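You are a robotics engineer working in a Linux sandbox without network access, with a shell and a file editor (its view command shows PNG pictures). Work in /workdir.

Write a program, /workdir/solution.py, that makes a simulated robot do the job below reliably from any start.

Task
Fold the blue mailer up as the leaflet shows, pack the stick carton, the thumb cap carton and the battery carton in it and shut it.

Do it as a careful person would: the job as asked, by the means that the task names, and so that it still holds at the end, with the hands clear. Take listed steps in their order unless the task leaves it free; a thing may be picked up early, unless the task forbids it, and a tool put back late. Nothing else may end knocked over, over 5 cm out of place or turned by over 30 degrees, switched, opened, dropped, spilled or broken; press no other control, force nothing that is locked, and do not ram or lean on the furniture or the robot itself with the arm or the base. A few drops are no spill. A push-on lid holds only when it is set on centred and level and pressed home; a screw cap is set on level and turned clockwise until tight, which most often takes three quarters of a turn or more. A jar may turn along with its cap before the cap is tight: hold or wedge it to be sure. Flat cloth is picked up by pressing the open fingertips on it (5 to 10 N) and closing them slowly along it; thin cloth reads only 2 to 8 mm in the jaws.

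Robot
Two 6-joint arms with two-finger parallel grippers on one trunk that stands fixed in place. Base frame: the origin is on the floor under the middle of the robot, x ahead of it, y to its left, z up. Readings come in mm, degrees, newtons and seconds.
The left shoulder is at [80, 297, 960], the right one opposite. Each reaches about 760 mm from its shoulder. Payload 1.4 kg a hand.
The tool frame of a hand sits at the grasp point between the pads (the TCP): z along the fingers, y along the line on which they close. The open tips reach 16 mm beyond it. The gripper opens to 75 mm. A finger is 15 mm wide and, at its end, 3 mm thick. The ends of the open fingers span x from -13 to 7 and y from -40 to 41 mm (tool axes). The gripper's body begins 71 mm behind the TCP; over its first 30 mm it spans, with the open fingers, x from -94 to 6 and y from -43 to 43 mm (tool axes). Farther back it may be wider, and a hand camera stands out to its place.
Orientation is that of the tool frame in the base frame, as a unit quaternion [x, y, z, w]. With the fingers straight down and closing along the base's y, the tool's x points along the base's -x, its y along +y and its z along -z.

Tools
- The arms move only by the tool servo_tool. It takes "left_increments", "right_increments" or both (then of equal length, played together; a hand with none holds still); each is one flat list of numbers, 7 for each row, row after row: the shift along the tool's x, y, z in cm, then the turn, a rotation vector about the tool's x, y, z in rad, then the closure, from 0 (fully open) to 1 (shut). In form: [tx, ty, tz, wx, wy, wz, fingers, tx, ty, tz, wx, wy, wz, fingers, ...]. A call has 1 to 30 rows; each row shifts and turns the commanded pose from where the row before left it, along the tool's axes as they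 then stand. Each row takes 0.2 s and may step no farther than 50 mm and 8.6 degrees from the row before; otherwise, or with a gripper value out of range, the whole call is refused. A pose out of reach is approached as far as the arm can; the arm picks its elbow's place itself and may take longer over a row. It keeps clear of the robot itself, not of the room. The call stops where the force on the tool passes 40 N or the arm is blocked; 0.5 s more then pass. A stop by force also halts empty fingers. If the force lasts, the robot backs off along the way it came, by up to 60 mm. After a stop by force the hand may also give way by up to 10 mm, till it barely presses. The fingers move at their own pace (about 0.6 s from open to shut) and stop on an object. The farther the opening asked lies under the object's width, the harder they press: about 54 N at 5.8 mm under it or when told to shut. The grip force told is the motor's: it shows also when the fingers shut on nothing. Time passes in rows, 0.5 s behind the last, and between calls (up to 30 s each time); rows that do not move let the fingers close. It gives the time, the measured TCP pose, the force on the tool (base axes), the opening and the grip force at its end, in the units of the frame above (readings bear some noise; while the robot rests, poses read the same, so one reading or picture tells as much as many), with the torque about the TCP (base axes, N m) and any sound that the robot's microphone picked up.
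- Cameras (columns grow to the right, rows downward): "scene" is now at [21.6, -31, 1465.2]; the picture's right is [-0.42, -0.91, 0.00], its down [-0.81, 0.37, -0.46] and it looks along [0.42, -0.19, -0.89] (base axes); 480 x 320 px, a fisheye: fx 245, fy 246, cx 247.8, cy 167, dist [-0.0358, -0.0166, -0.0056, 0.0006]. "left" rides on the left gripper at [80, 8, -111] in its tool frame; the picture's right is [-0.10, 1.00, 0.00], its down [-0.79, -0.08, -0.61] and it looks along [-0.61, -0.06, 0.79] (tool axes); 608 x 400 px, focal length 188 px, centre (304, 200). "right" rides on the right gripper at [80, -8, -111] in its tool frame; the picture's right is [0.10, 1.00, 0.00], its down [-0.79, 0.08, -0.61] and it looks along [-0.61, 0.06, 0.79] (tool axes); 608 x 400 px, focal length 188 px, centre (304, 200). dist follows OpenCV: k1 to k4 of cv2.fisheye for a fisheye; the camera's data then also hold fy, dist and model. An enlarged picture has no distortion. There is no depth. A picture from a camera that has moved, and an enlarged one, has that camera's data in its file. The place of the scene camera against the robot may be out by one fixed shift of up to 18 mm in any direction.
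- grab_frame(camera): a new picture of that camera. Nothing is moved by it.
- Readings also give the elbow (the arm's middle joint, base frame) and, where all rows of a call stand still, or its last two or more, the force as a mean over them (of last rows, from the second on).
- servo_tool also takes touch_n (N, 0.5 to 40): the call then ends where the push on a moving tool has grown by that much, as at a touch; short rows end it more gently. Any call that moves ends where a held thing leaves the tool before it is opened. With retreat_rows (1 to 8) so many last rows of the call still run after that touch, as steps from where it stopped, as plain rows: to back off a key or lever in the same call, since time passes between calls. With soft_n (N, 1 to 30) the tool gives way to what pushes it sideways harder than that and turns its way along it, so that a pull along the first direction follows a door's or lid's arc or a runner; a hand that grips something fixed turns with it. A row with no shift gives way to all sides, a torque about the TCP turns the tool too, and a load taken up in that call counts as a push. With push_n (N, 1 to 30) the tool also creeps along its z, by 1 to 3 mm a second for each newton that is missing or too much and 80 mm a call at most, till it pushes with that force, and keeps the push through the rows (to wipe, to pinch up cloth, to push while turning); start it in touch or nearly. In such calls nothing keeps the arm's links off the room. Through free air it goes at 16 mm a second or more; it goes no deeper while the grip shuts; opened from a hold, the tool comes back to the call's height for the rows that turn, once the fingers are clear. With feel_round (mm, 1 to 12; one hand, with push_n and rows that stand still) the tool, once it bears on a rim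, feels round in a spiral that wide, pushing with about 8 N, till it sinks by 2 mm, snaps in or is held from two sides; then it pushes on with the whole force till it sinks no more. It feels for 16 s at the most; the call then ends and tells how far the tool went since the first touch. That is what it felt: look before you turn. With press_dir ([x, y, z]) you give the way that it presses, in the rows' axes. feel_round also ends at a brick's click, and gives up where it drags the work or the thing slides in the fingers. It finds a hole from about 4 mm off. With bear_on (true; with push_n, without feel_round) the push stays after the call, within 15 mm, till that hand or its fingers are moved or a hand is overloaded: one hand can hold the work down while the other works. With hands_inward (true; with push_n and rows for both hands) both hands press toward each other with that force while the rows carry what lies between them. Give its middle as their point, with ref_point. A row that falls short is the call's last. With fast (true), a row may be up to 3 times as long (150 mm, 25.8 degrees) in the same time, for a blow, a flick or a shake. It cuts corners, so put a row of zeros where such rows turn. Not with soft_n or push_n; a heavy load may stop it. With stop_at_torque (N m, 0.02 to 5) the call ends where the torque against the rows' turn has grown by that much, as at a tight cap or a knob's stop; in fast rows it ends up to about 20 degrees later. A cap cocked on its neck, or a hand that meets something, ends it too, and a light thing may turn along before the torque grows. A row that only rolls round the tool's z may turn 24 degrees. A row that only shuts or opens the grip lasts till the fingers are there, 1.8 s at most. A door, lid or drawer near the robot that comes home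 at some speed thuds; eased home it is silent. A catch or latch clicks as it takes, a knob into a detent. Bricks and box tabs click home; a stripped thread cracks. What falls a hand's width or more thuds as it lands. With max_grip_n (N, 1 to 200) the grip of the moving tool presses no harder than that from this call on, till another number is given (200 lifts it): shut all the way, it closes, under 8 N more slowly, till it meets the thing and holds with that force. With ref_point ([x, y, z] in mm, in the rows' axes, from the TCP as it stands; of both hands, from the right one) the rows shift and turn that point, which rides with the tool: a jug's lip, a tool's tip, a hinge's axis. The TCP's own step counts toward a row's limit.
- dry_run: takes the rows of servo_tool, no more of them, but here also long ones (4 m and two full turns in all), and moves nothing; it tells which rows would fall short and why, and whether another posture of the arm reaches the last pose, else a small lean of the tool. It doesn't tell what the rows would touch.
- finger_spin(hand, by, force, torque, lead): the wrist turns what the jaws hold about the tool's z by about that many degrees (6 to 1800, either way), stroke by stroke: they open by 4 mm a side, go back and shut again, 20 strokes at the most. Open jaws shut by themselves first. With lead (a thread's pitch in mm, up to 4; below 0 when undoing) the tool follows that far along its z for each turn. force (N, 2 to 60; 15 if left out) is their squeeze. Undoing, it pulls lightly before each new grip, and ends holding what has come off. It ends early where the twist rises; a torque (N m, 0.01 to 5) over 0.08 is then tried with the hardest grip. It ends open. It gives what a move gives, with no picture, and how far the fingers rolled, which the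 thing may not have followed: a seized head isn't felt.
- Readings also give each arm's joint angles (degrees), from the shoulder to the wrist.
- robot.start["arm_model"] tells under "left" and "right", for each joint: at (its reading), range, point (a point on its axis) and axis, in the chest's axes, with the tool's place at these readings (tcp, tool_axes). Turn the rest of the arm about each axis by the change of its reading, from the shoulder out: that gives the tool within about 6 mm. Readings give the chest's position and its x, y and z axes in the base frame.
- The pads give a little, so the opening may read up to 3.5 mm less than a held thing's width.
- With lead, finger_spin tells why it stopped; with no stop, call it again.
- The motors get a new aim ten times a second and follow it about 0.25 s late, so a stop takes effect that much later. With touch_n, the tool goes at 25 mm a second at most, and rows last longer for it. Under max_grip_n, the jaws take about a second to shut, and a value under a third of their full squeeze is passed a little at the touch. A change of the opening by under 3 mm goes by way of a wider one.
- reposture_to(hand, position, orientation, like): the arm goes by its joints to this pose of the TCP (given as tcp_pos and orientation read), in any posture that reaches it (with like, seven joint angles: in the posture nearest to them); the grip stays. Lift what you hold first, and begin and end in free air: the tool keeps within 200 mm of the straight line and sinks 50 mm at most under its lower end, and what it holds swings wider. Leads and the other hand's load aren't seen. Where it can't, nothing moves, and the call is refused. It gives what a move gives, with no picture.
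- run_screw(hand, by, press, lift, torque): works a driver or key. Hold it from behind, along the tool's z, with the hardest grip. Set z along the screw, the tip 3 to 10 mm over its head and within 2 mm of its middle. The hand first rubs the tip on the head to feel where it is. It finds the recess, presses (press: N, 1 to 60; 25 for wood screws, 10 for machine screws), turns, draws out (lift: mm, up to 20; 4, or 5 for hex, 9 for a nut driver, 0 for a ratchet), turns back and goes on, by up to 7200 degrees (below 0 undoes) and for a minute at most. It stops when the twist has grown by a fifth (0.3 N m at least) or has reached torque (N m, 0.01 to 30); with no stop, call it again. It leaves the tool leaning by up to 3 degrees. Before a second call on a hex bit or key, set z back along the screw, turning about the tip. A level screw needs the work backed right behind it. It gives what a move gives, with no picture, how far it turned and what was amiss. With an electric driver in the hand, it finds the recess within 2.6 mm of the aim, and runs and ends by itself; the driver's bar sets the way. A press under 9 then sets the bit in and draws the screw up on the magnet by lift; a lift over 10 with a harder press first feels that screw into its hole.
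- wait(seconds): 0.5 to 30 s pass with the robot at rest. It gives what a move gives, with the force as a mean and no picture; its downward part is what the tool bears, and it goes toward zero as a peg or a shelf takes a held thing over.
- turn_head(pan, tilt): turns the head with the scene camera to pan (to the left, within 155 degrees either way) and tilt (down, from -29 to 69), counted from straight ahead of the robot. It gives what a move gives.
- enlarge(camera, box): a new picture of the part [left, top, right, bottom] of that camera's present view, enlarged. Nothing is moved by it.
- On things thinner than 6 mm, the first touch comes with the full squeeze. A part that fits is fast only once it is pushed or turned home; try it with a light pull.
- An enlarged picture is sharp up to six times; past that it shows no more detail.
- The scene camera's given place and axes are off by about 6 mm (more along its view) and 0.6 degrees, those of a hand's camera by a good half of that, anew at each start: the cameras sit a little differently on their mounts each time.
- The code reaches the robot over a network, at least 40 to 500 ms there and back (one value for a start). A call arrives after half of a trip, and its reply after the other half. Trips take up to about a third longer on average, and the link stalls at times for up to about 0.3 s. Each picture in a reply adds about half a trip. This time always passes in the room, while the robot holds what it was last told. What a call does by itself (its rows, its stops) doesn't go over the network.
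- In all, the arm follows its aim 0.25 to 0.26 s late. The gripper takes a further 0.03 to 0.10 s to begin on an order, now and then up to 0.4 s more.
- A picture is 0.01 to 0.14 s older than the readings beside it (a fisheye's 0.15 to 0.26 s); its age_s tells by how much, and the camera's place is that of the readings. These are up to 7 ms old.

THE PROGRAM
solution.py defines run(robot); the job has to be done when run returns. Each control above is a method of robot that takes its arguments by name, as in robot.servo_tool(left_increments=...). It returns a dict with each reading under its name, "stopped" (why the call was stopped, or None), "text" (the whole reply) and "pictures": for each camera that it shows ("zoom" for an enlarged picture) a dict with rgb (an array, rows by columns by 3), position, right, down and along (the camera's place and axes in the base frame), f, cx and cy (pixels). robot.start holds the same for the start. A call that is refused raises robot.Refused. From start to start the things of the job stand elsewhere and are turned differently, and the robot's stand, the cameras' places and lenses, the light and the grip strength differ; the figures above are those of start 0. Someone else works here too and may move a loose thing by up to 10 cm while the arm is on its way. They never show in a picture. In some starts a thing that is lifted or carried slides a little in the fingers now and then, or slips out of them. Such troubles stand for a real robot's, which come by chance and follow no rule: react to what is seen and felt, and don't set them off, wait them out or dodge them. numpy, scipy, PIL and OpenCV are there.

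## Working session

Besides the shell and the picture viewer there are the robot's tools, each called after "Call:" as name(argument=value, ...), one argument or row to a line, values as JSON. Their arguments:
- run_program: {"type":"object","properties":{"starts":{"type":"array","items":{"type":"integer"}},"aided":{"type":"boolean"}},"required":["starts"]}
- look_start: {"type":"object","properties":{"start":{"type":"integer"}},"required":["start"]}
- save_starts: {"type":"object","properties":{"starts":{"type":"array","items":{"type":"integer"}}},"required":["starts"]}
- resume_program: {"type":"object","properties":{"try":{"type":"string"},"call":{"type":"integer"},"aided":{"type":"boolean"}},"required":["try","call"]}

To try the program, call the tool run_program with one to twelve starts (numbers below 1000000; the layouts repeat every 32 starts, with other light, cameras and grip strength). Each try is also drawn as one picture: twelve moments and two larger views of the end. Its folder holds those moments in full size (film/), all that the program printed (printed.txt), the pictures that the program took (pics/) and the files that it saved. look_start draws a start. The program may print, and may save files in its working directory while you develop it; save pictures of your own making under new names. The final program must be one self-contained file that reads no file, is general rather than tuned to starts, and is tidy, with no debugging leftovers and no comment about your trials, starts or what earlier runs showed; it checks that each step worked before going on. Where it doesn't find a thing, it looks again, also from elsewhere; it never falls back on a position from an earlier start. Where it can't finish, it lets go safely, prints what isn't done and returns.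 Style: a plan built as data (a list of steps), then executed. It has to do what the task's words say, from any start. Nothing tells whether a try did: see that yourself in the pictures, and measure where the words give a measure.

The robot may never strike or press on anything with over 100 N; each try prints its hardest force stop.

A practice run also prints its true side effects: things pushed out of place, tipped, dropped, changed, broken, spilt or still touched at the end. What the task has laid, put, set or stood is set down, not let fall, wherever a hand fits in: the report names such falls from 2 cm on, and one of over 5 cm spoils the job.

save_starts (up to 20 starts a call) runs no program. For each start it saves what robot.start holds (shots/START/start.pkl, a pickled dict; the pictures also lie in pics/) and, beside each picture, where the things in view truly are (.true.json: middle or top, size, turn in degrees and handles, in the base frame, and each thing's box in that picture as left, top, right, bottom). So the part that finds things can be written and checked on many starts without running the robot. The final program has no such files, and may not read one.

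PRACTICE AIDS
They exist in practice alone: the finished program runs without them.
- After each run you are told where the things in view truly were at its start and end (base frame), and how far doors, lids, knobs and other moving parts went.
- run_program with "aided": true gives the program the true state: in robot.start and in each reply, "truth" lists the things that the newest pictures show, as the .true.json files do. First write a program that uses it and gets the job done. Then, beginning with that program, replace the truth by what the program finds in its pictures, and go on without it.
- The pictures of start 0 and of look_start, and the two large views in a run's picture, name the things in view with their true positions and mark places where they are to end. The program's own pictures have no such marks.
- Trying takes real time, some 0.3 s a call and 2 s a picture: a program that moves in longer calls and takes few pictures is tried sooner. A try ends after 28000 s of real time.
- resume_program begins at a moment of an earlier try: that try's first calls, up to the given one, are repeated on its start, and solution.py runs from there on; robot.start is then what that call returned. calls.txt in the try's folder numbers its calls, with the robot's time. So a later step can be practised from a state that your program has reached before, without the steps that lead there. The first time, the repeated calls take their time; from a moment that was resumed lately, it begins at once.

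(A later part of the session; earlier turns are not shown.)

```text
truly, parts that move: blue mailer left outer wall turns from 90 (shut) to 0 (open) degrees: -0 at the start, -0 to 0.2 on the way, 0 at the end; blue mailer right inner wall turns from 90 (shut) to 0 (open) degrees: -0 at the start, -0 to 0.1 on the way, 0.1 at the end; blue mailer left front ear turns from 90 (shut) to 0 (open) degrees: -0 at the start, -0 to 0.2 on the way, 0.2 at the end; blue mailer left wall top turns from 90 (shut) to 0 (open) degrees: -0 at the start, -0 to 0.1 on the way, 0.1 at the end; blue mailer front wall turns from 90 (shut) to 0 (open) degrees: -0 at the start, -0 to 7.3 on the way, 7.3 at the end; blue mailer right wall top turns from 90 (shut) to 0 (open) degrees: -0 at the start, -0 to 0.4 on the way, 0.3 at the end; blue mailer left back ear turns from 90 (shut) to 0 (open) degrees: 0 at the start, 0 to 0.4 on the way, 0.4 at the end; blue mailer left inner wall turns from 90 (shut) to 0 (open) degrees: -0 at the start, -0 to -0 on the way, 0 at the end
5 lift the front wall's edge stopped in row 5 (right hand): the arm was blocked (hand on something outside); the commanded pose is now the measured one

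start 29: the program ran to its end; ended at 121 s after 72 calls; force stops 0; side effects: none; picture: runs/100_start29/film.png
truly, at the start (base frame, mm): blue mailer middle [348.0, 96.0, 741.0], turned -78.0 degrees; stick carton middle [420.0, -203.0, 748.0], turned -44.0 degrees; blue mailer inside top [352.0, 97.0, 743.0], turned -78.0 degrees; thumb cap carton middle [547.0, -184.0, 748.0], turned 98.0 degrees; battery carton middle [276.0, -207.0, 748.0], turned -92.0 degrees; blue mailer front wall middle [263.0, 78.0, 741.0], turned to 0.0 degrees (shut 90.0, open 0.0); blue mailer right front ear middle [287.0, -27.0, 741.0], turned to -0.0 degrees (shut 90.0, open 0.0); blue mailer right outer wall middle [374.0, -25.0, 741.0], turned to -0.0 degrees (shut 90.0, open 0.0); blue mailer back wall middle [433.0, 114.0, 741.0], turned to -0.0 degrees (shut 90.0, open 0.0); blue mailer left front ear middle [242.0, 183.0, 741.0], turned to -0.0 degrees (shut 90.0, open 0.0); blue mailer right inner wall middle [390.0, -100.0, 741.0], turned to -0.0 degrees (shut 90.0, open 0.0); blue mailer left outer wall middle [322.0, 217.0, 741.0], turned to -0.0 degrees (shut 90.0, open 0.0); blue mailer right wall top middle [382.0, -63.0, 741.0], turned to -0.0 degrees (shut 90.0, open 0.0); blue mailer right back ear middle [454.0, 9.0, 741.0], turned to 0.0 degrees (shut 90.0, open 0.0); blue mailer left back ear middle [409.0, 219.0, 741.0], turned to 0.0 degrees (shut 90.0, open 0.0); blue mailer left wall top middle [314.0, 255.0, 741.0], turned to -0.0 degrees (shut 90.0, open 0.0)
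truly, at the end (base frame, mm): blue mailer middle [348.0, 96.0, 741.0], turned -78.0 degrees; stick carton middle [612.0, -190.0, 764.0], turned 2.0 degrees; blue mailer inside top [352.0, 97.0, 743.0], turned -78.0 degrees; thumb cap carton middle [628.0, -186.0, 748.0], turned 95.0 degrees; battery carton middle [569.0, -252.0, 748.0], turned 180.0 degrees; yellow lead middle [301.0, 424.0, 743.0]; blue mailer left inner wall middle [306.0, 292.0, 741.0], turned to -0.0 degrees (shut 90.0, open 0.0); black lead middle [301.0, 518.0, 743.0]; blue mailer left wall top middle [314.0, 255.0, 741.0], turned to -0.0 degrees (shut 90.0, open 0.0); blue mailer left outer wall middle [322.0, 217.0, 741.0], turned to -0.0 degrees (shut 90.0, open 0.0); blue mailer left front ear middle [242.0, 183.0, 741.0], turned to -0.0 degrees (shut 90.0, open 0.0); blue mailer left back ear middle [409.0, 219.0, 741.0], turned to 0.0 degrees (shut 90.0, open 0.0); blue mailer left lid wing middle [494.0, 233.0, 741.0], turned to 0.0 degrees (shut 90.0, open 0.0); blue mailer front wall middle [263.0, 78.0, 741.0], turned to 0.0 degrees (shut 90.0, open 0.0); blue mailer back wall middle [433.0, 114.0, 741.0], turned to -0.0 degrees (shut 90.0, open 0.0); blue mailer right inner wall middle [390.0, -100.0, 741.0], turned to -0.0 degrees (shut 90.0, open 0.0)
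truly, parts that move: blue mailer front wall turns from 90 (shut) to 0 (open) degrees: 0 at the start, 0 to 0 on the way, 0 at the end; blue mailer right front ear turns from 90 (shut) to 0 (open) degrees: -0 at the start, -0 to -0 on the way, -0 at the end; blue mailer right outer wall turns from 90 (shut) to 0 (open) degrees: -0 at the start, -0 to -0 on the way, -0 at the end; blue mailer back wall turns from 90 (shut) to 0 (open) degrees: -0 at the start, -0 to -0 on the way, -0 at the end; blue mailer left front ear turns from 90 (shut) to 0 (open) degrees: -0 at the start, -0 to -0 on the way, -0 at the end; blue mailer right inner wall turns from 90 (shut) to 0 (open) degrees: -0 at the start, -0 to -0 on the way, -0 at the end; blue mailer left outer wall turns from 90 (shut) to 0 (open) degrees: -0 at the start, -0 to -0 on the way, -0 at the end; blue mailer right wall top turns from 90 (shut) to 0 (open) degrees: -0 at the start, -0 to -0 on the way, -0 at the end
2 clear the cartons away the thumb cap carton is not in sight
```

```bash
cd /workdir && for s in 0 1 9 25; do echo "=== $s"; grep -v "^      " runs/100_start$s/log.txt | cut -c1-190 | head -40; done
```

```text
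=== 0
0 find the blank c6 12s  M(409,176,-29) 
1 calibrate the hands c27 87s  M(409,176,-29) 
2 clear the cartons away c55 160s  M(409,176,-29) 
3 lay the blank square c90 293s  M(369,50,-3) 
4 calibrate the hands at the c123 408s  M(369,50,-3) 
    look 129 e(-0,1,-1) FW=-6/0 mis0
  ! check 129 M(375,53,-6) 
    look 130 e(-0,2,-1) FW=-5/0 mis0
    look 135 e(0,-0,-1) FW=4/0 mis0
  ! check 135 M(385,54,-11) 
    look 136 e(-1,1,-1) FW=-20/0 mis0
    look 141 e(1,-0,0) FW=4/0 mis0
  ! check 141 M(394,53,-16) 
    look 142 e(0,1,0) FW=-4/0 mis0
   >> 145 stopped in row 23 (right hand): the arm was blocked (hand on something outside); the commanded pose is now the measured 
  ! failed 145 stopped in row 23 (right hand): the arm was blocked (hand on something outside); the comma ['lift_front:1304'] M(404,52,-21) 
5 lift the front wall's edge c147 529s stopped in row 23 (right hand): the arm was blocked (hand on something outside); the commanded pose is now the measured one M(404,52,-21) 
=== 1
0 find the blank c6 12s  M(354,169,1) 
1 calibrate the hands c27 85s  M(354,169,1) 
2 clear the cartons away c62 175s  M(354,169,1) 
3 lay the blank square c72 219s  M(387,63,0) 
4 calibrate the hands at the c105 328s  M(387,63,0) 
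    look 111 e(-1,0,-0) FW=2/-0 mis0
  ! check 111 M(394,66,-4) 
    look 112 e(-1,0,-0) FW=2/-0 mis0
   >> 115 stopped in row 23 (right hand): the arm was blocked (hand on something outside); the commanded pose is now the measured 
  ! failed 115 stopped in row 23 (right hand): the arm was blocked (hand on something outside); the comma ['lift_front:1304'] M(401,65,-8) 
    look 118 e(1,0,0) FW=3/1 mis0
   >> 121 stopped in row 23 (right hand): the arm was blocked (hand on something outside); the commanded pose is now the measured 
  ! failed 121 stopped in row 23 (right hand): the arm was blocked (hand on something outside); the comma ['lift_front:1304'] M(408,67,-12) FW=6
    look 124 e(1,-1,0) FW=9/6 mis0
   >> 127 stopped in row 23 (right hand): the arm was blocked (hand on something outside); the commanded pose is now the measured 
  ! failed 127 stopped in row 23 (right hand): the arm was blocked (hand on something outside); the comma ['lift_front:1304'] M(412,68,-15) FW=13
5 lift the front wall's edge c129 476s stopped in row 23 (right hand): the arm was blocked (hand on something outside); the commanded pose is now the measured one M(412,68,-15) 
=== 9
0 find the blank c6 12s  M(460,208,12) 
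1 calibrate the hands c27 86s  M(460,208,12) 
2 clear the cartons away c79 231s  M(460,208,12) 
3 lay the blank square c95 311s  M(405,54,2) 
4 calibrate the hands at the c128 425s  M(405,54,2) 
    look 135 e(-0,-0,-0) FW=-4/-0 mis0
  ! check 135 M(410,57,-1) 
    look 136 e(-0,0,-0) FW=-8/-0 mis0
   >> 139 stopped in row 23 (right hand): the arm was blocked (hand on something outside); the commanded pose is now the measured 
  ! failed 139 stopped in row 23 (right hand): the arm was blocked (hand on something outside); the comma ['lift_front:1304'] M(417,59,-5) FW=6
    look 142 e(2,-0,0) FW=11/6 mis0
   >> 145 stopped in row 23 (right hand): the arm was blocked (hand on something outside); the commanded pose is now the measured 
  ! failed 145 stopped in row 23 (right hand): the arm was blocked (hand on something outside); the comma ['lift_front:1304'] M(424,60,-8) FW=14
    look 148 e(2,-0,-0) FW=15/14 mis0
   >> 151 stopped in row 23 (right hand): the arm was blocked (hand on something outside); the commanded pose is now the measured 
  ! failed 151 stopped in row 23 (right hand): the arm was blocked (hand on something outside); the comma ['lift_front:1304'] M(433,62,-12) FW=25
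5 lift the front wall's edge c153 576s stopped in row 23 (right hand): the arm was blocked (hand on something outside); the commanded pose is now the measured one M(433,62,-12) 
=== 25
0 find the blank c6 9s  M(384,150,4) 
1 calibrate the hands c26 78s  M(384,150,4) 
2 clear the cartons away c54 142s  M(383,150,4) 
3 lay the blank square c64 188s  M(375,68,0) 
4 calibrate the hands at the c96 290s  M(375,68,0) 
    look 103 e(-1,1,0) FW=-4/-0 mis0
  ! check 103 M(382,71,-5) 
    look 104 e(-1,1,0) FW=-12/-0 mis0
   >> 107 stopped in row 23 (right hand): the arm was blocked (hand on something outside); the commanded pose is now the measured 
  ! failed 107 stopped in row 23 (right hand): the arm was blocked (hand on something outside); the comma ['lift_front:1304'] M(388,69,-9) 
    look 110 e(0,0,-0) FW=2/0 mis0
   >> 113 stopped in row 23 (right hand): the arm was blocked (hand on something outside); the commanded pose is now the measured 
  ! failed 113 stopped in row 23 (right hand): the arm was blocked (hand on something outside); the comma ['lift_front:1304'] M(394,70,-13) FW=7
    look 116 e(2,-0,0) FW=10/7 mis0
   >> 117 stopped in row 5 (right hand): the arm was blocked (hand on something outside); the commanded pose is now the measured o
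  ! failed 117 stopped in row 5 (right hand): the arm was blocked (hand on something outside); the comman ['lift_front:1300', 'take:838', 'bear_down:851'] M(394,71,-13) 
5 lift the front wall's edge c118 402s stopped in row 5 (right hand): the arm was blocked (hand on something outside); the commanded pose is now the measured one M(394,71,-13) 
```

```bash
cd /workdir; for s in 0 1 3 7; do echo "=== $s"; awk '/^4 calib/{f=1} f' runs/100_start$s/log.txt | cut -c1-150 | head -16; done
```

```text
=== 0
4 calibrate the hands at the c123 408s  M(369,50,-3) 
      124 r take  [ 4. -1. -1.] F [ 3. -4. 10.] w59.3 M(369,51,-3) 
      125 r bear_down  [ 8. -2. -7.] F [ 5. -5. 28.] w59.0 M(369,51,-3) 
      126 l lift_front  [ 2. -7. -1.] F [ 2. -4.  5.] w74.6 M(369,51,-3) 
    look 129 e(-0,1,-1) FW=-6/0 mis0
  ! check 129 M(375,53,-6) 
    look 130 e(-0,2,-1) FW=-5/0 mis0
      131 r bear_down  [ 3.  1. -5.] F [ 0.  1. 19.] w59.5 M(375,54,-6) 
      132 l lift_front  [ 1. -7. -0.] F [ 1. -4.  4.] w74.6 M(375,54,-6) 
    look 135 e(0,-0,-1) FW=4/0 mis0
  ! check 135 M(385,54,-11) 
    look 136 e(-1,1,-1) FW=-20/0 mis0
      137 r bear_down  [ 1. -1. -5.] F [ 0. -0. 17.] w59.5 M(385,54,-11) 
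      138 l lift_front  [ 0. -8. -0.] F [-0. -5.  3.] w74.6 M(385,54,-11) 
    look 141 e(1,-0,0) FW=4/0 mis0
  ! check 141 M(394,53,-16) 
=== 1
4 calibrate the hands at the c105 328s  M(387,63,0) 
      106 r take  [ 2. -5. -1.] F [ 2. -1.  8.] w59.8 M(387,63,0) 
      107 r bear_down  [  6. -11.  -8.] F [ 4. -3. 27.] w59.5 M(387,63,0) 
      108 l lift_front  [ 4. -7.  1.] F [ 1. -3.  3.] w75.0 M(387,63,0) 
    look 111 e(-1,0,-0) FW=2/-0 mis0
  ! check 111 M(394,66,-4) 
    look 112 e(-1,0,-0) FW=2/-0 mis0
      113 r bear_down  [ 2. -1. -6.] F [-0.  3. 19.] w59.7 M(394,66,-4) 
      114 l lift_front  [ 2. -9.  0.] F [-0. -3.  4.] w75.0 M(394,66,-4) 
   >> 115 stopped in row 23 (right hand): the arm was blocked (hand on something outside); the commanded pose is now the measured 
  ! failed 115 stopped in row 23 (right hand): the arm was blocked (hand on something outside); the comma ['lift_front:1304'] M(401,65,-8) 
      116 l back_off  [ 0. -0. -2.] F [-0. -0. -1.] w75.0 M(400,65,-8) 
      117 l park  [ 0.  0. -1.] F [-0.  3.  1.] w0.0 M(400,65,-8) 
    look 118 e(1,0,0) FW=3/1 mis0
      119 r bear_down  [ 5. -7. -7.] F [ 0.  1. 23.] w59.8 M(400,65,-8) 
      120 l lift_front  [ 1. -8.  1.] F [ 1. -3.  4.] w75.0 M(400,65,-8) 
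=== 3
4 calibrate the hands at the c110 377s  M(394,56,0) 
      111 r take  [ 3. -4. -1.] F [ 1. -2.  7.] w59.4 M(394,56,0) 
      112 r bear_down  [  6. -11.  -9.] F [ 3. -4. 26.] w59.2 M(394,56,0) 
      114 l lift_front  [ 2. -5.  0.] F [-0. -2.  2.] w74.8 M(394,56,0) 
    look 117 e(1,-2,-0) FW=6/1 mis0
5 lift the front wall's edge c117 413s  M(400,59,-3) 
      118 r bear_down  [ 2. -2. -7.] F [-0.  4. 18.] w59.4 M(400,59,-3) 
      120 l raise_front  [-1. 20.  7.] F [-1.  2. -1.] w0.0 M(400,59,-3) 
      121 l release  [ 4.  1. -1.] F [-1.  0. -2.] w25.1 M(400,59,-3) 
  ! failed 121 the fingers have not got the card ['raise_front:1330', 'bear_down:850'] M(400,59,-3) 
      122 l back_off  [-1. -0. 10.] F [ 1. -3. -3.] w39.1 M(400,59,-3) 
      123 l park  [-4.  1.  3.] F [1. 3. 1.] w0.0 M(400,59,-3) 
    look 124 e(2,-1,-0) FW=2/1 mis0
      125 r bear_down  [ 0.  0. -7.] F [-2.  4. 18.] w59.2 M(400,59,-3) 
      127 l lift_front  [-4.  1.  4.] F [ 1. -1.  2.] w74.6 M(399,59,-3) 
   >> 128 stopped in row 23 (right hand): the arm was blocked (hand on something outside); the commanded pose is now the measured 
=== 7
4 calibrate the hands at the c111 369s  M(379,56,0) 
      112 r take  [ 2. -6. -1.] F [ 3. -3. 11.] w60.0 M(379,56,0) 
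      113 r bear_down  [ 6. -9. -7.] F [ 5. -5. 28.] w60.0 M(379,56,0) 
      114 l lift_front  [ 5. -2. -1.] F [ 1. -3.  1.] w74.7 M(379,56,0) 
    look 117 e(1,0,0) FW=7/8 mis0
5 lift the front wall's edge c117 401s  M(388,60,-5) FW=8
      118 r bear_down  [ 3. -2. -5.] F [ 1.  3. 19.] w60.0 M(388,60,-5) 
      120 l raise_front  [3. 3. 3.] F [-0. -1.  1.] w2.4 M(390,60,-6) FW=90 RFE=-5
      121 l bear_down  [2. 1. 3.] F [ 2. -1.  6.] w2.4 M(390,60,-6) 
      122 r release  [ 2.  1. -1.] F [-0.  0. -2.] w60.3 M(390,60,-6) RFE=-1
    look 123 e(-0,2,0)  mis0
6 raise the front wall c123 433s  M(390,60,-6) 
      124 l carry_mailer  [ 2.  3. -1.] F [ 2. -1.  7.] w2.4 M(356,59,0) 
    look 125 e(1,2,-1)  mis0
      126 l bear_down  [ 2. -3.  0.] F [ 0. -3.  4.] w2.4 M(356,59,0) 
      127 r take  [ 3. -4. -1.] F [-1.  1.  5.] w75.0 M(356,59,0) 
```

```bash
cd /workdir && for s in 3 7; do echo "=== $s"; awk '/^4 calib/{f=1} f' runs/100_start$s/log.txt | grep -v "^      " | cut -c1-170 ; done; ls -la --time-style=full-iso runs/100_start3/ | head -20
```

```text
=== 3
4 calibrate the hands at the c110 377s  M(394,56,0) 
    look 117 e(1,-2,-0) FW=6/1 mis0
5 lift the front wall's edge c117 413s  M(400,59,-3) 
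  ! failed 121 the fingers have not got the card ['raise_front:1330', 'bear_down:850'] M(400,59,-3) 
    look 124 e(2,-1,-0) FW=2/1 mis0
   >> 128 stopped in row 23 (right hand): the arm was blocked (hand on something outside); the commanded pose is now the measured 
  ! failed 128 stopped in row 23 (right hand): the arm was blocked (hand on something outside); the comma ['raise_front:1317', 'lift_front:1304'] M(400,59,-3) 
    look 131 e(1,0,-0) FW=2/1 mis0
   >> 135 stopped in row 23 (right hand): the arm was blocked (hand on something outside); the commanded pose is now the measured 
  ! failed 135 stopped in row 23 (right hand): the arm was blocked (hand on something outside); the comma ['raise_front:1317', 'lift_front:1304'] M(404,62,-5) FW=6
    look 138 e(2,0,0) FW=8/6 mis0
    look 145 e(-0,0,0)  mis0
6 raise the front wall c145 573s  M(410,62,-7) 
    look 147 e(-0,-0,-0)  mis0
    look 149 e(-0,1,-0)  mis0
    look 151 e(-0,1,-0)  mis0
    look 161 e(-1,1,0) BW=68/68 mis612
7 fold the back wall up c161 713s  M(378,54,-2) 
    look 163 e(-1,1,-1) BW=68/68 mis1964
    look 165 e(-0,-0,-0) BW=68/69 mis2465
    look 167 e(-0,0,0) BW=68/69 mis2520
    look 177 e(1,1,-0) BW=70/70 RFE=-13/-14 LFE=-11/-14 mis2264
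    look 179 e(1,1,0) BW=70/70 RFE=-13/-14 LFE=-11/-14 mis2529
    look 181 e(0,1,0) BW=70/70 RFE=-13/-14 LFE=-11/-14 mis2583
8 fold the front wall up c182 846s  M(400,19,0) 
    look 188 e(0,2,0) RBE=14/6 BW=71/71 mis1860
  ! check 188 M(397,31,3) 
    look 189 e(-1,2,-0) RBE=10/6 mis1790
    look 195 e(-0,2,-0) RBE=77/76 BW=60/46 mis2946
9 fold the right back ear in c195 965s  M(398,31,3) 
    look 201 e(0,2,0) RFE=101/100 BW=60/60 mis2973
10 fold the right front ear i c201 1009s  M(397,31,2) 
    look 205 e(1,3,-1) BW=62/60 mis3011
    look 210 e(1,4,-1) LBE=32/26 BW=80/80 mis0
  ! check 210 M(394,29,3) 
    look 211 e(1,3,0) LBE=30/26 mis0
    look 217 e(0,2,-0) LBE=88/87 BW=60/50 mis3202
11 fold the left back ear in c217 1160s  M(396,27,2) 
    look 223 e(1,3,-0) LFE=89/90 BW=59/61 mis3235
12 fold the left front ear in c223 1214s  M(395,26,2) 
    look 228 e(1,1,0) LOW=13/10 mis3160
    look 231 e(1,1,0) LOW=25/59 mis3253
13 loosen the left side flap c231 1259s  M(391,21,1) 
    look 236 e(-1,3,-1) BW=62/62 mis3069
    look 241 e(1,0,-0) BW=86/84 FW=88/92 mis0
14 set the back wall upright c241 1330s  M(391,19,-1) t3 
  ! check 250 M(360,23,-1) 
    look 251 e(1,3,-1) LOW=71/70 LWT=75/55 LIW=50/11 mis47
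   >> 252 right hand out of reach, approached as far as the arm can: row 1 (row 1: the arm would meet the robot's body; short by 1
  ! failed 252 a pose was out of reach ['roll_side:1481', 'relieve:842', 'take:838'] M(359,21,-3) LWT=56
    look 255 e(-1,4,-2) LOW=61/69 LWT=104/56 LIW=106/11 mis642
   >> 256 right hand out of reach, approached as far as the arm can: row 1 (row 1: the arm would meet the robot's body; short by 2
  ! failed 256 a pose was out of reach ['roll_side:1481', 'relieve:842', 'take:838'] M(359,21,-3) 
    look 258 e(-0,4,-2) LOW=59/69 LWT=109/56 LIW=105/11 mis600
   >> 259 right hand out of reach, approached as far as the arm can: row 1 (row 1: the arm would meet the robot's body; short by 2
  ! failed 259 a pose was out of reach ['roll_side:1481', 'relieve:842', 'take:838'] M(359,21,-4) 
15 roll the left wall over c260 1450s a pose was out of reach M(359,21,-4) 
=== 7
4 calibrate the hands at the c111 369s  M(379,56,0) 
    look 117 e(1,0,0) FW=7/8 mis0
5 lift the front wall's edge c117 401s  M(388,60,-5) FW=8
    look 123 e(-0,2,0)  mis0
6 raise the front wall c123 433s  M(390,60,-6) 
    look 125 e(1,2,-1)  mis0
    look 135 e(-0,3,-1) BW=69/68 mis0
7 fold the back wall up c135 559s  M(360,57,0) 
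    look 137 e(-0,3,-1) BW=70/68 mis0
    look 147 e(1,3,0) BW=71/69 RFE=-25/-26 LFE=-23/-26 mis0
8 fold the front wall up c148 634s  M(388,15,0) 
    look 154 e(-0,3,0) RBE=85/83 BW=66/48 mis0
9 fold the right back ear in c154 678s  M(388,15,0) 
    look 161 e(-0,3,0) RFE=96/95 BW=66/64 mis0
10 fold the right front ear i c161 738s  M(388,16,0) 
    look 165 e(1,3,0) BW=66/64 mis0
    look 170 e(1,3,0) LBE=82/81 BW=63/46 mis777
11 fold the left back ear in c170 813s  M(389,16,0) 
    look 177 e(1,3,0) LFE=94/95 BW=63/62 mis859
12 fold the left front ear in c177 868s  M(389,16,0) 
    look 182 e(0,3,0) LOW=10/10 mis1021
    look 185 e(-0,3,-0) LOW=22/58 mis1033
13 loosen the left side flap c185 912s  M(392,11,0) 
    look 190 e(-1,3,-1) BW=65/64 mis916
    look 195 e(-0,3,-0) BW=91/90 FW=88/90 mis0
14 set the back wall upright c195 985s  M(394,12,0) 
   >> 200 stopped in row 9 (left hand): the held thing left the tool; the commanded pose is now the measured one
   >> 202 heard: click
   >> 202 stopped in row 11 (left hand): the force on the tool passed its limit at 40 N (the readings are from after the stop); th
  ! failed 202 stopped in row 11 (left hand): the force on the tool passed its limit at 40 N (the reading ['roll_side:1488', 'lock_side:1498', '_go3:1821'] M(397,10,2) LI
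    look 205 e(1,1,-1) LOW=90/90 LWT=75/84 LIW=57/95 mis48
15 roll the left wall over c214 1111s  M(391,10,4) 
    look 218 e(1,3,0)  mis0
    look 222 e(1,4,-1) ROW=9/10 mis0
    look 225 e(1,3,0) ROW=21/58 mis0
16 loosen the right side flap c225 1173s  M(380,12,2) 
   >> 226 left hand out of reach, approached as far as the arm can: row 1 (row 1: the arm would meet the robot's body; short by 6.
  ! failed 226 a pose was out of reach ['roll_side:1481', 'relieve:842', 'take:838'] M(380,12,2) 
    look 229 e(1,2,0) ROW=20/58 RWT=4/1 RIW=0/1 mis0
   >> 230 left hand out of reach, approached as far as the arm can: row 1 (row 1: the arm would meet the robot's body; short by 18
  ! failed 230 a pose was out of reach ['roll_side:1481', 'relieve:842', 'take:838'] M(379,12,2) 
    look 232 e(1,4,0) ROW=18/58 RWT=12/1 RIW=2/1 mis0
   >> 233 left hand out of reach, approached as far as the arm can: row 1 (row 1: the arm would meet the robot's body; short by 18
  ! failed 233 a pose was out of reach ['roll_side:1481', 'relieve:842', 'take:838'] M(379,12,2) 
    look 235 e(1,3,0) ROW=18/58 RWT=15/1 RIW=2/1 mis0
   >> 236 left hand out of reach, approached as far as the arm can: row 1 (row 1: the arm would meet the robot's body; short by 19
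  ! failed 236 a pose was out of reach ['roll_side:1481', 'relieve:842', 'take:838'] M(379,12,2) 
17 roll the right wall over c237 1212s a pose was out of reach M(379,12,2) 
total 4272
drwxr-xr-x   4 agent agent    4096 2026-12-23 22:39:02.123372025 +0000 .
drwxr-xr-x 126 agent agent    4096 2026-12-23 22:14:05.423317321 +0000 ..
-rw-r--r--   1 agent agent    5647 1970-01-01 00:00:00.000000000 +0000 calls.txt
drwxr-xr-x   2 agent agent    4096 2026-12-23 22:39:01.975372019 +0000 film
-rw-r--r--   1 agent agent 1326591 1970-01-01 00:00:00.000000000 +0000 film.png
-rw-r--r--   1 agent agent   13737 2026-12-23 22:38:14.407370281 +0000 log.txt
drwxr-xr-x   2 agent agent    4096 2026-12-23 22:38:07.611370032 +0000 pics
-rw-r--r--   1 agent agent      51 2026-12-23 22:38:14.407370281 +0000 printed.txt
-rw-r--r--   1 agent agent   84567 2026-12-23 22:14:02.642944902 +0000 solution.py
-rw-r--r--   1 agent agent  168888 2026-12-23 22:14:04.191317276 +0000 st_0.pkl
-rw-r--r--   1 agent agent  172948 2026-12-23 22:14:18.299317792 +0000 st_1.pkl
-rw-r--r--   1 agent agent  182930 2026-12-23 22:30:09.007352540 +0000 st_10.pkl
-rw-r--r--   1 agent agent  182931 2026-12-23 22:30:53.343354160 +0000 st_11.pkl
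-rw-r--r--   1 agent agent  182952 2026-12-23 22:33:23.695359655 +0000 st_12.pkl
-rw-r--r--   1 agent agent  182937 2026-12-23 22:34:18.487361658 +0000 st_13.pkl
-rw-r--r--   1 agent agent  182947 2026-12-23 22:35:03.471363302 +0000 st_14.pkl
-rw-r--r--   1 agent agent  182959 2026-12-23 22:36:14.199365887 +0000 st_15.pkl
-rw-r--r--   1 agent agent  177542 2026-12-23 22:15:39.399320756 +0000 st_2.pkl
-rw-r--r--   1 agent agent  178352 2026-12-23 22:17:13.023324178 +0000 st_3.pkl
```

```bash
cd /workdir && awk '/^8 fold/{f=1} f' runs/100_start3/log.txt | grep -v "^    look" | cut -c1-140 | awk '/^10 fold/{s=1} /^12 fold/{s=0} !s' | head -60; echo; awk '/^12 fold/{f=1} f' runs/100_start7/log.txt | grep -v "^    look" | cut -c1-140 | head -52
```

```text
8 fold the front wall up c182 846s  M(400,19,0) 
      183 l bear_down  [ 3. -2. -1.] F [-1. -2. 14.] w2.7 M(400,19,0) 
      185 r fold_ear  [ 3. 10.  1.] F [0. 0. 1.] w0.0 M(397,31,3) FW=94 RBE=6
      187 r fold_ear  [  1.  -7. -11.] F [-0.  1. -1.] w0.0 M(397,31,3) 
  ! check 188 M(397,31,3) 
      190 l bear_down  [ 2. -2. -0.] F [-1. -0. 12.] w2.7 M(398,31,3) 
      192 r fold_ear  [  5.  -6. -12.] F [ 1. -1.  1.] w0.0 M(397,31,3) BW=46 FW=91 RBE=131
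      194 r fold_ear  [  3.  -8. -12.] F [-0.  0. -1.] w0.0 M(398,31,3) RBE=76
9 fold the right back ear in c195 965s  M(398,31,3) 
      196 l bear_down  [ 1. -3. -1.] F [-1. -3. 11.] w2.7 M(397,31,3) 
      198 r fold_ear  [ -5. -22.  -7.] F [ 2. -0.  2.] w0.0 M(397,31,2) BW=60 RFE=170
      200 r fold_ear  [ 2. -8. -9.] F [-1.  0. -2.] w0.0 M(397,31,2) RFE=100
12 fold the left front ear in c223 1214s  M(395,26,2) 
      224 r bear_down  [ 0. -7. -9.] F [-3.  3.  8.] w2.4 M(395,26,2) 
      226 l loosen_side  [-1. 10.  0.] F [ 1.  1. -1.] w0.0 M(389,25,1) t13 FW=82 ROW=4
      227 r loosen_side  [  3. -11. -10.] F [ 2.  1. 16.] w2.4 M(391,21,1) FW=93 LIW=6 LOW=10 LWT=6 ROW=0
      229 l loosen_side  [-2.  7.  3.] F [ 2.  2. -2.] w0.0 M(391,21,1) LOW=59
      230 l loosen_side  [-0.  8. -1.] F [-0. -0. -1.] w0.0 M(391,21,1) LIW=1 LWT=1
13 loosen the left side flap c231 1259s  M(391,21,1) 
      233 l take  [ 2.  1. -4.] F [1. 0. 3.] w2.7 M(392,21,1) LOW=26
      234 l bear_down  [ 3. -0. -6.] F [ 1.  0. 16.] w2.7 M(392,21,1) 
      235 r release  [-1. -6. -4.] F [-1.  1. -1.] w25.3 M(392,21,1) RFE=82
      237 r raise_back  [  2. -12. -15.] F [ 1. -1.  1.] w2.2 M(393,21,2) RBE=91
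      238 r raise_back  [  3.  -9. -12.] F [1. 6. 8.] w2.2 M(390,19,0) t3 BW=84 RBE=88 RFE=78
      239 r bear_down  [  3. -13. -15.] F [ 2.  6. 14.] w2.2 M(390,19,0) t3 
      240 l release  [ 1.  4. -0.] F [ 0. -0. -2.] w24.5 M(391,19,-1) t3 
14 set the back wall upright c241 1330s  M(391,19,-1) t3 
      242 r bear_down  [  3. -13. -15.] F [ 2.  3. 12.] w2.2 M(384,18,-5) t3 RFE=75
      243 l roll_side  [ 0. 10.  1.] F [ 1.  0. -2.] w0.0 M(383,17,-6) t3 
      245 l roll_side  [-18.  58.  58.] F [  8. -10.  23.] w34.2 M(386,11,-12) LIW=22 LOW=90 LWT=70 L=-9 RBE=82 RFE=70
      246 l lock_side  [-26.  59.  53.] F [0. 0. 9.] w30.2 M(386,11,-12) L=-5
      247 l lock_side  [-25.  54.  51.] F [  7. -10.  32.] w30.7 M(386,11,-12) 
      248 l lock_side  [ 1. 13.  3.] F [-2.  2. -1.] w25.3 M(360,23,-1) LIW=13 LOW=80 LWT=53 RBE=88 RFE=75
      250 l lock_side  [0. 7. 1.] F [-2.  2. -1.] w0.7 M(360,23,-1) LOW=70 L=-1
  ! check 250 M(360,23,-1) 
   >> 252 right hand out of reach, approached as far as the arm can: row 1 (row 1: the arm would meet the robot's body; short by 1
  ! failed 252 a pose was out of reach ['roll_side:1481', 'relieve:842', 'take:838'] M(359,21,-3) LWT=56
      253 l back_off  [ 1. -0.  5.] F [-1. -1. -1.] w14.7 M(359,21,-3) 
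      254 l park  [-2.  2.  1.] F [-1. -2. -1.] w0.0 M(359,21,-3) 
   >> 256 right hand out of reach, approached as far as the arm can: row 1 (row 1: the arm would meet the robot's body; short by 2
  ! failed 256 a pose was out of reach ['roll_side:1481', 'relieve:842', 'take:838'] M(359,21,-3) 
      257 l park  [ 2. -1.  0.] F [ 1. -1.  1.] w0.0 M(359,21,-3) 
   >> 259 right hand out of reach, approached as far as the arm can: row 1 (row 1: the arm would meet the robot's body; short by 2
  ! failed 259 a pose was out of reach ['roll_side:1481', 'relieve:842', 'take:838'] M(359,21,-4) 
      260 l park  [ 1. -1. -1.] F [1. 2. 1.] w0.0 M(359,21,-4) 
15 roll the left wall over c260 1450s a pose was out of reach M(359,21,-4) 

12 fold the left front ear in c177 868s  M(389,16,0) 
      178 r bear_down  [ 0. -3. -4.] F [-2. -1. 11.] w2.4 M(389,16,0) 
      180 l loosen_side  [ 2. -1.  0.] F [ 2.  1. -1.] w0.0 M(389,18,0) t13 FW=79 ROW=4
      181 r loosen_side  [ 3. -2. -4.] F [ 3.  0. 15.] w2.4 M(392,11,0) FW=90 LIW=5 LOW=10 LWT=5 ROW=1
      183 l loosen_side  [ 1. -0.  4.] F [ 1.  2. -3.] w0.0 M(392,11,0) LOW=58
      184 l loosen_side  [ 4. -0. -0.] F [-1.  0. -2.] w0.0 M(392,11,0) LIW=1 LWT=1
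13 loosen the left side flap c185 912s  M(392,11,0) 
      187 l take  [ 3. -3. -2.] F [ 1. -1.  2.] w2.4 M(393,11,0) LFE=87 LOW=24
      188 l bear_down  [ 4. -4. -4.] F [ 1. -0. 14.] w2.4 M(393,11,0) 
      189 r release  [ 1. -2. -2.] F [-0.  2.  0.] w24.6 M(393,11,0) 
      191 r raise_back  [ 1. -0.  0.] F [0. 0. 2.] w2.1 M(394,12,1) RBE=91
      192 r raise_back  [ 1. -1.  1.] F [-2. -0.  6.] w2.1 M(394,12,1) BW=90
      193 r bear_down  [ 0. -4. -2.] F [-1. -1. 14.] w2.1 M(394,12,1) 
      194 l release  [ 2. -1. -2.] F [ 1. -1. -2.] w24.6 M(394,12,0) 
14 set the back wall upright c195 985s  M(394,12,0) 
      196 r bear_down  [ 1. -0. -2.] F [ 0. -0. 13.] w2.1 M(394,12,0) 
      197 l roll_side  [2. 0. 0.] F [1. 0. 0.] w0.0 M(395,12,0) LOW=18
      199 l roll_side  [-3.  1.  1.] F [ 3. -3.  5.] w33.9 M(390,8,4) LBE=90 LFE=90 LIW=61 LOW=90 LWT=99 RBE=94
   >> 200 stopped in row 9 (left hand): the held thing left the tool; the commanded pose is now the measured one
      201 l lock_side  [-2. -1. -1.] F [-0.  0. -2.] w12.6 M(393,10,2) LIW=108 LWT=70
   >> 202 heard: click
   >> 202 stopped in row 11 (left hand): the force on the tool passed its limit at 40 N (the readings are from after the stop); th
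  ! failed 202 stopped in row 11 (left hand): the force on the tool passed its limit at 40 N (the reading ['roll_side:1488', 'lock_side:1498
      203 l back_off  [ 1. -3. -5.] F [-0.  0. -3.] w23.4 M(392,11,3) 
      204 l park  [ 1.  3. -0.] F [-0. -2. -2.] w0.0 M(392,11,3) FW=86
      206 r bear_down  [ 3. -2. -3.] F [ 1. -3. 13.] w2.4 M(392,11,3) RBE=91
      207 l roll_side  [ 0. -9. -5.] F [0. 2. 1.] w0.0 M(392,11,3) 
      209 l roll_side  [-1. -9. -4.] F [ 3. -0.  5.] w34.2 M(390,9,4) FW=82
      210 l lock_side  [-0. -5. -5.] F [-1.  1. -1.] w13.2 M(391,9,4) 
      211 l lock_side  [ -0. -10.   1.] F [ 2. -6. 27.] w9.0 M(391,10,4) 
      212 l lock_side  [ 0. -4. -3.] F [ 0. -0. -2.] w24.6 M(391,10,4) 
      214 l lock_side  [-1. -5. -3.] F [-0.  2. -1.] w0.0 M(391,10,4) 
15 roll the left wall over c214 1111s  M(391,10,4) 
      215 l take  [ 1. -7. -6.] F [-0.  1. -1.] w8.7 M(392,10,3) LIW=98
      216 l bear_down  [ 0. -9. -8.] F [-1.  0. 14.] w8.7 M(392,10,3) LWT=82
      217 r release  [-2. -2. -3.] F [-1.  3. -2.] w25.2 M(392,10,3) RBE=83
      220 r loosen_side  [ 0. -8. -6.] F [ 1.  1. -2.] w0.0 M(380,8,3) t6 
      221 l loosen_side  [  2. -11.  -8.] F [ 3. -3. 16.] w8.7 M(380,12,3) RIW=5 ROW=10 RWT=6
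      223 r loosen_side  [-2. -5. -0.] F [ 1.  1. -1.] w0.0 M(380,12,2) ROW=58
      224 r loosen_side  [ 2. -3. -5.] F [ 1.  2. -1.] w0.0 M(380,12,2) RIW=1 RWT=1
16 loosen the right side flap c225 1173s  M(380,12,2) 
   >> 226 left hand out of reach, approached as far as the arm can: row 1 (row 1: the arm would meet the robot's body; short by 6.
  ! failed 226 a pose was out of reach ['roll_side:1481', 'relieve:842', 'take:838'] M(380,12,2) 
      227 r back_off  [0. 0. 5.] F [ 1.  2. -2.] w14.1 M(380,12,2) 
      228 r park  [1. 1. 5.] F [-0. -1. -2.] w0.0 M(380,12,2) 
   >> 230 left hand out of reach, approached as far as the arm can: row 1 (row 1: the arm would meet the robot's body; short by 18
  ! failed 230 a pose was out of reach ['roll_side:1481', 'relieve:842', 'take:838'] M(379,12,2) 
      231 r park  [0. 0. 2.] F [-0. -2. -0.] w0.0 M(379,12,2) 
   >> 233 left hand out of reach, approached as far as the arm can: row 1 (row 1: the arm would meet the robot's body; short by 18
  ! failed 233 a pose was out of reach ['roll_side:1481', 'relieve:842', 'take:838'] M(379,12,2) 
      234 r park  [ 0. -0. -3.] F [0. 1. 1.] w0.0 M(379,12,2) 
   >> 236 left hand out of reach, approached as far as the arm can: row 1 (row 1: the arm would meet the robot's body; short by 19
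```

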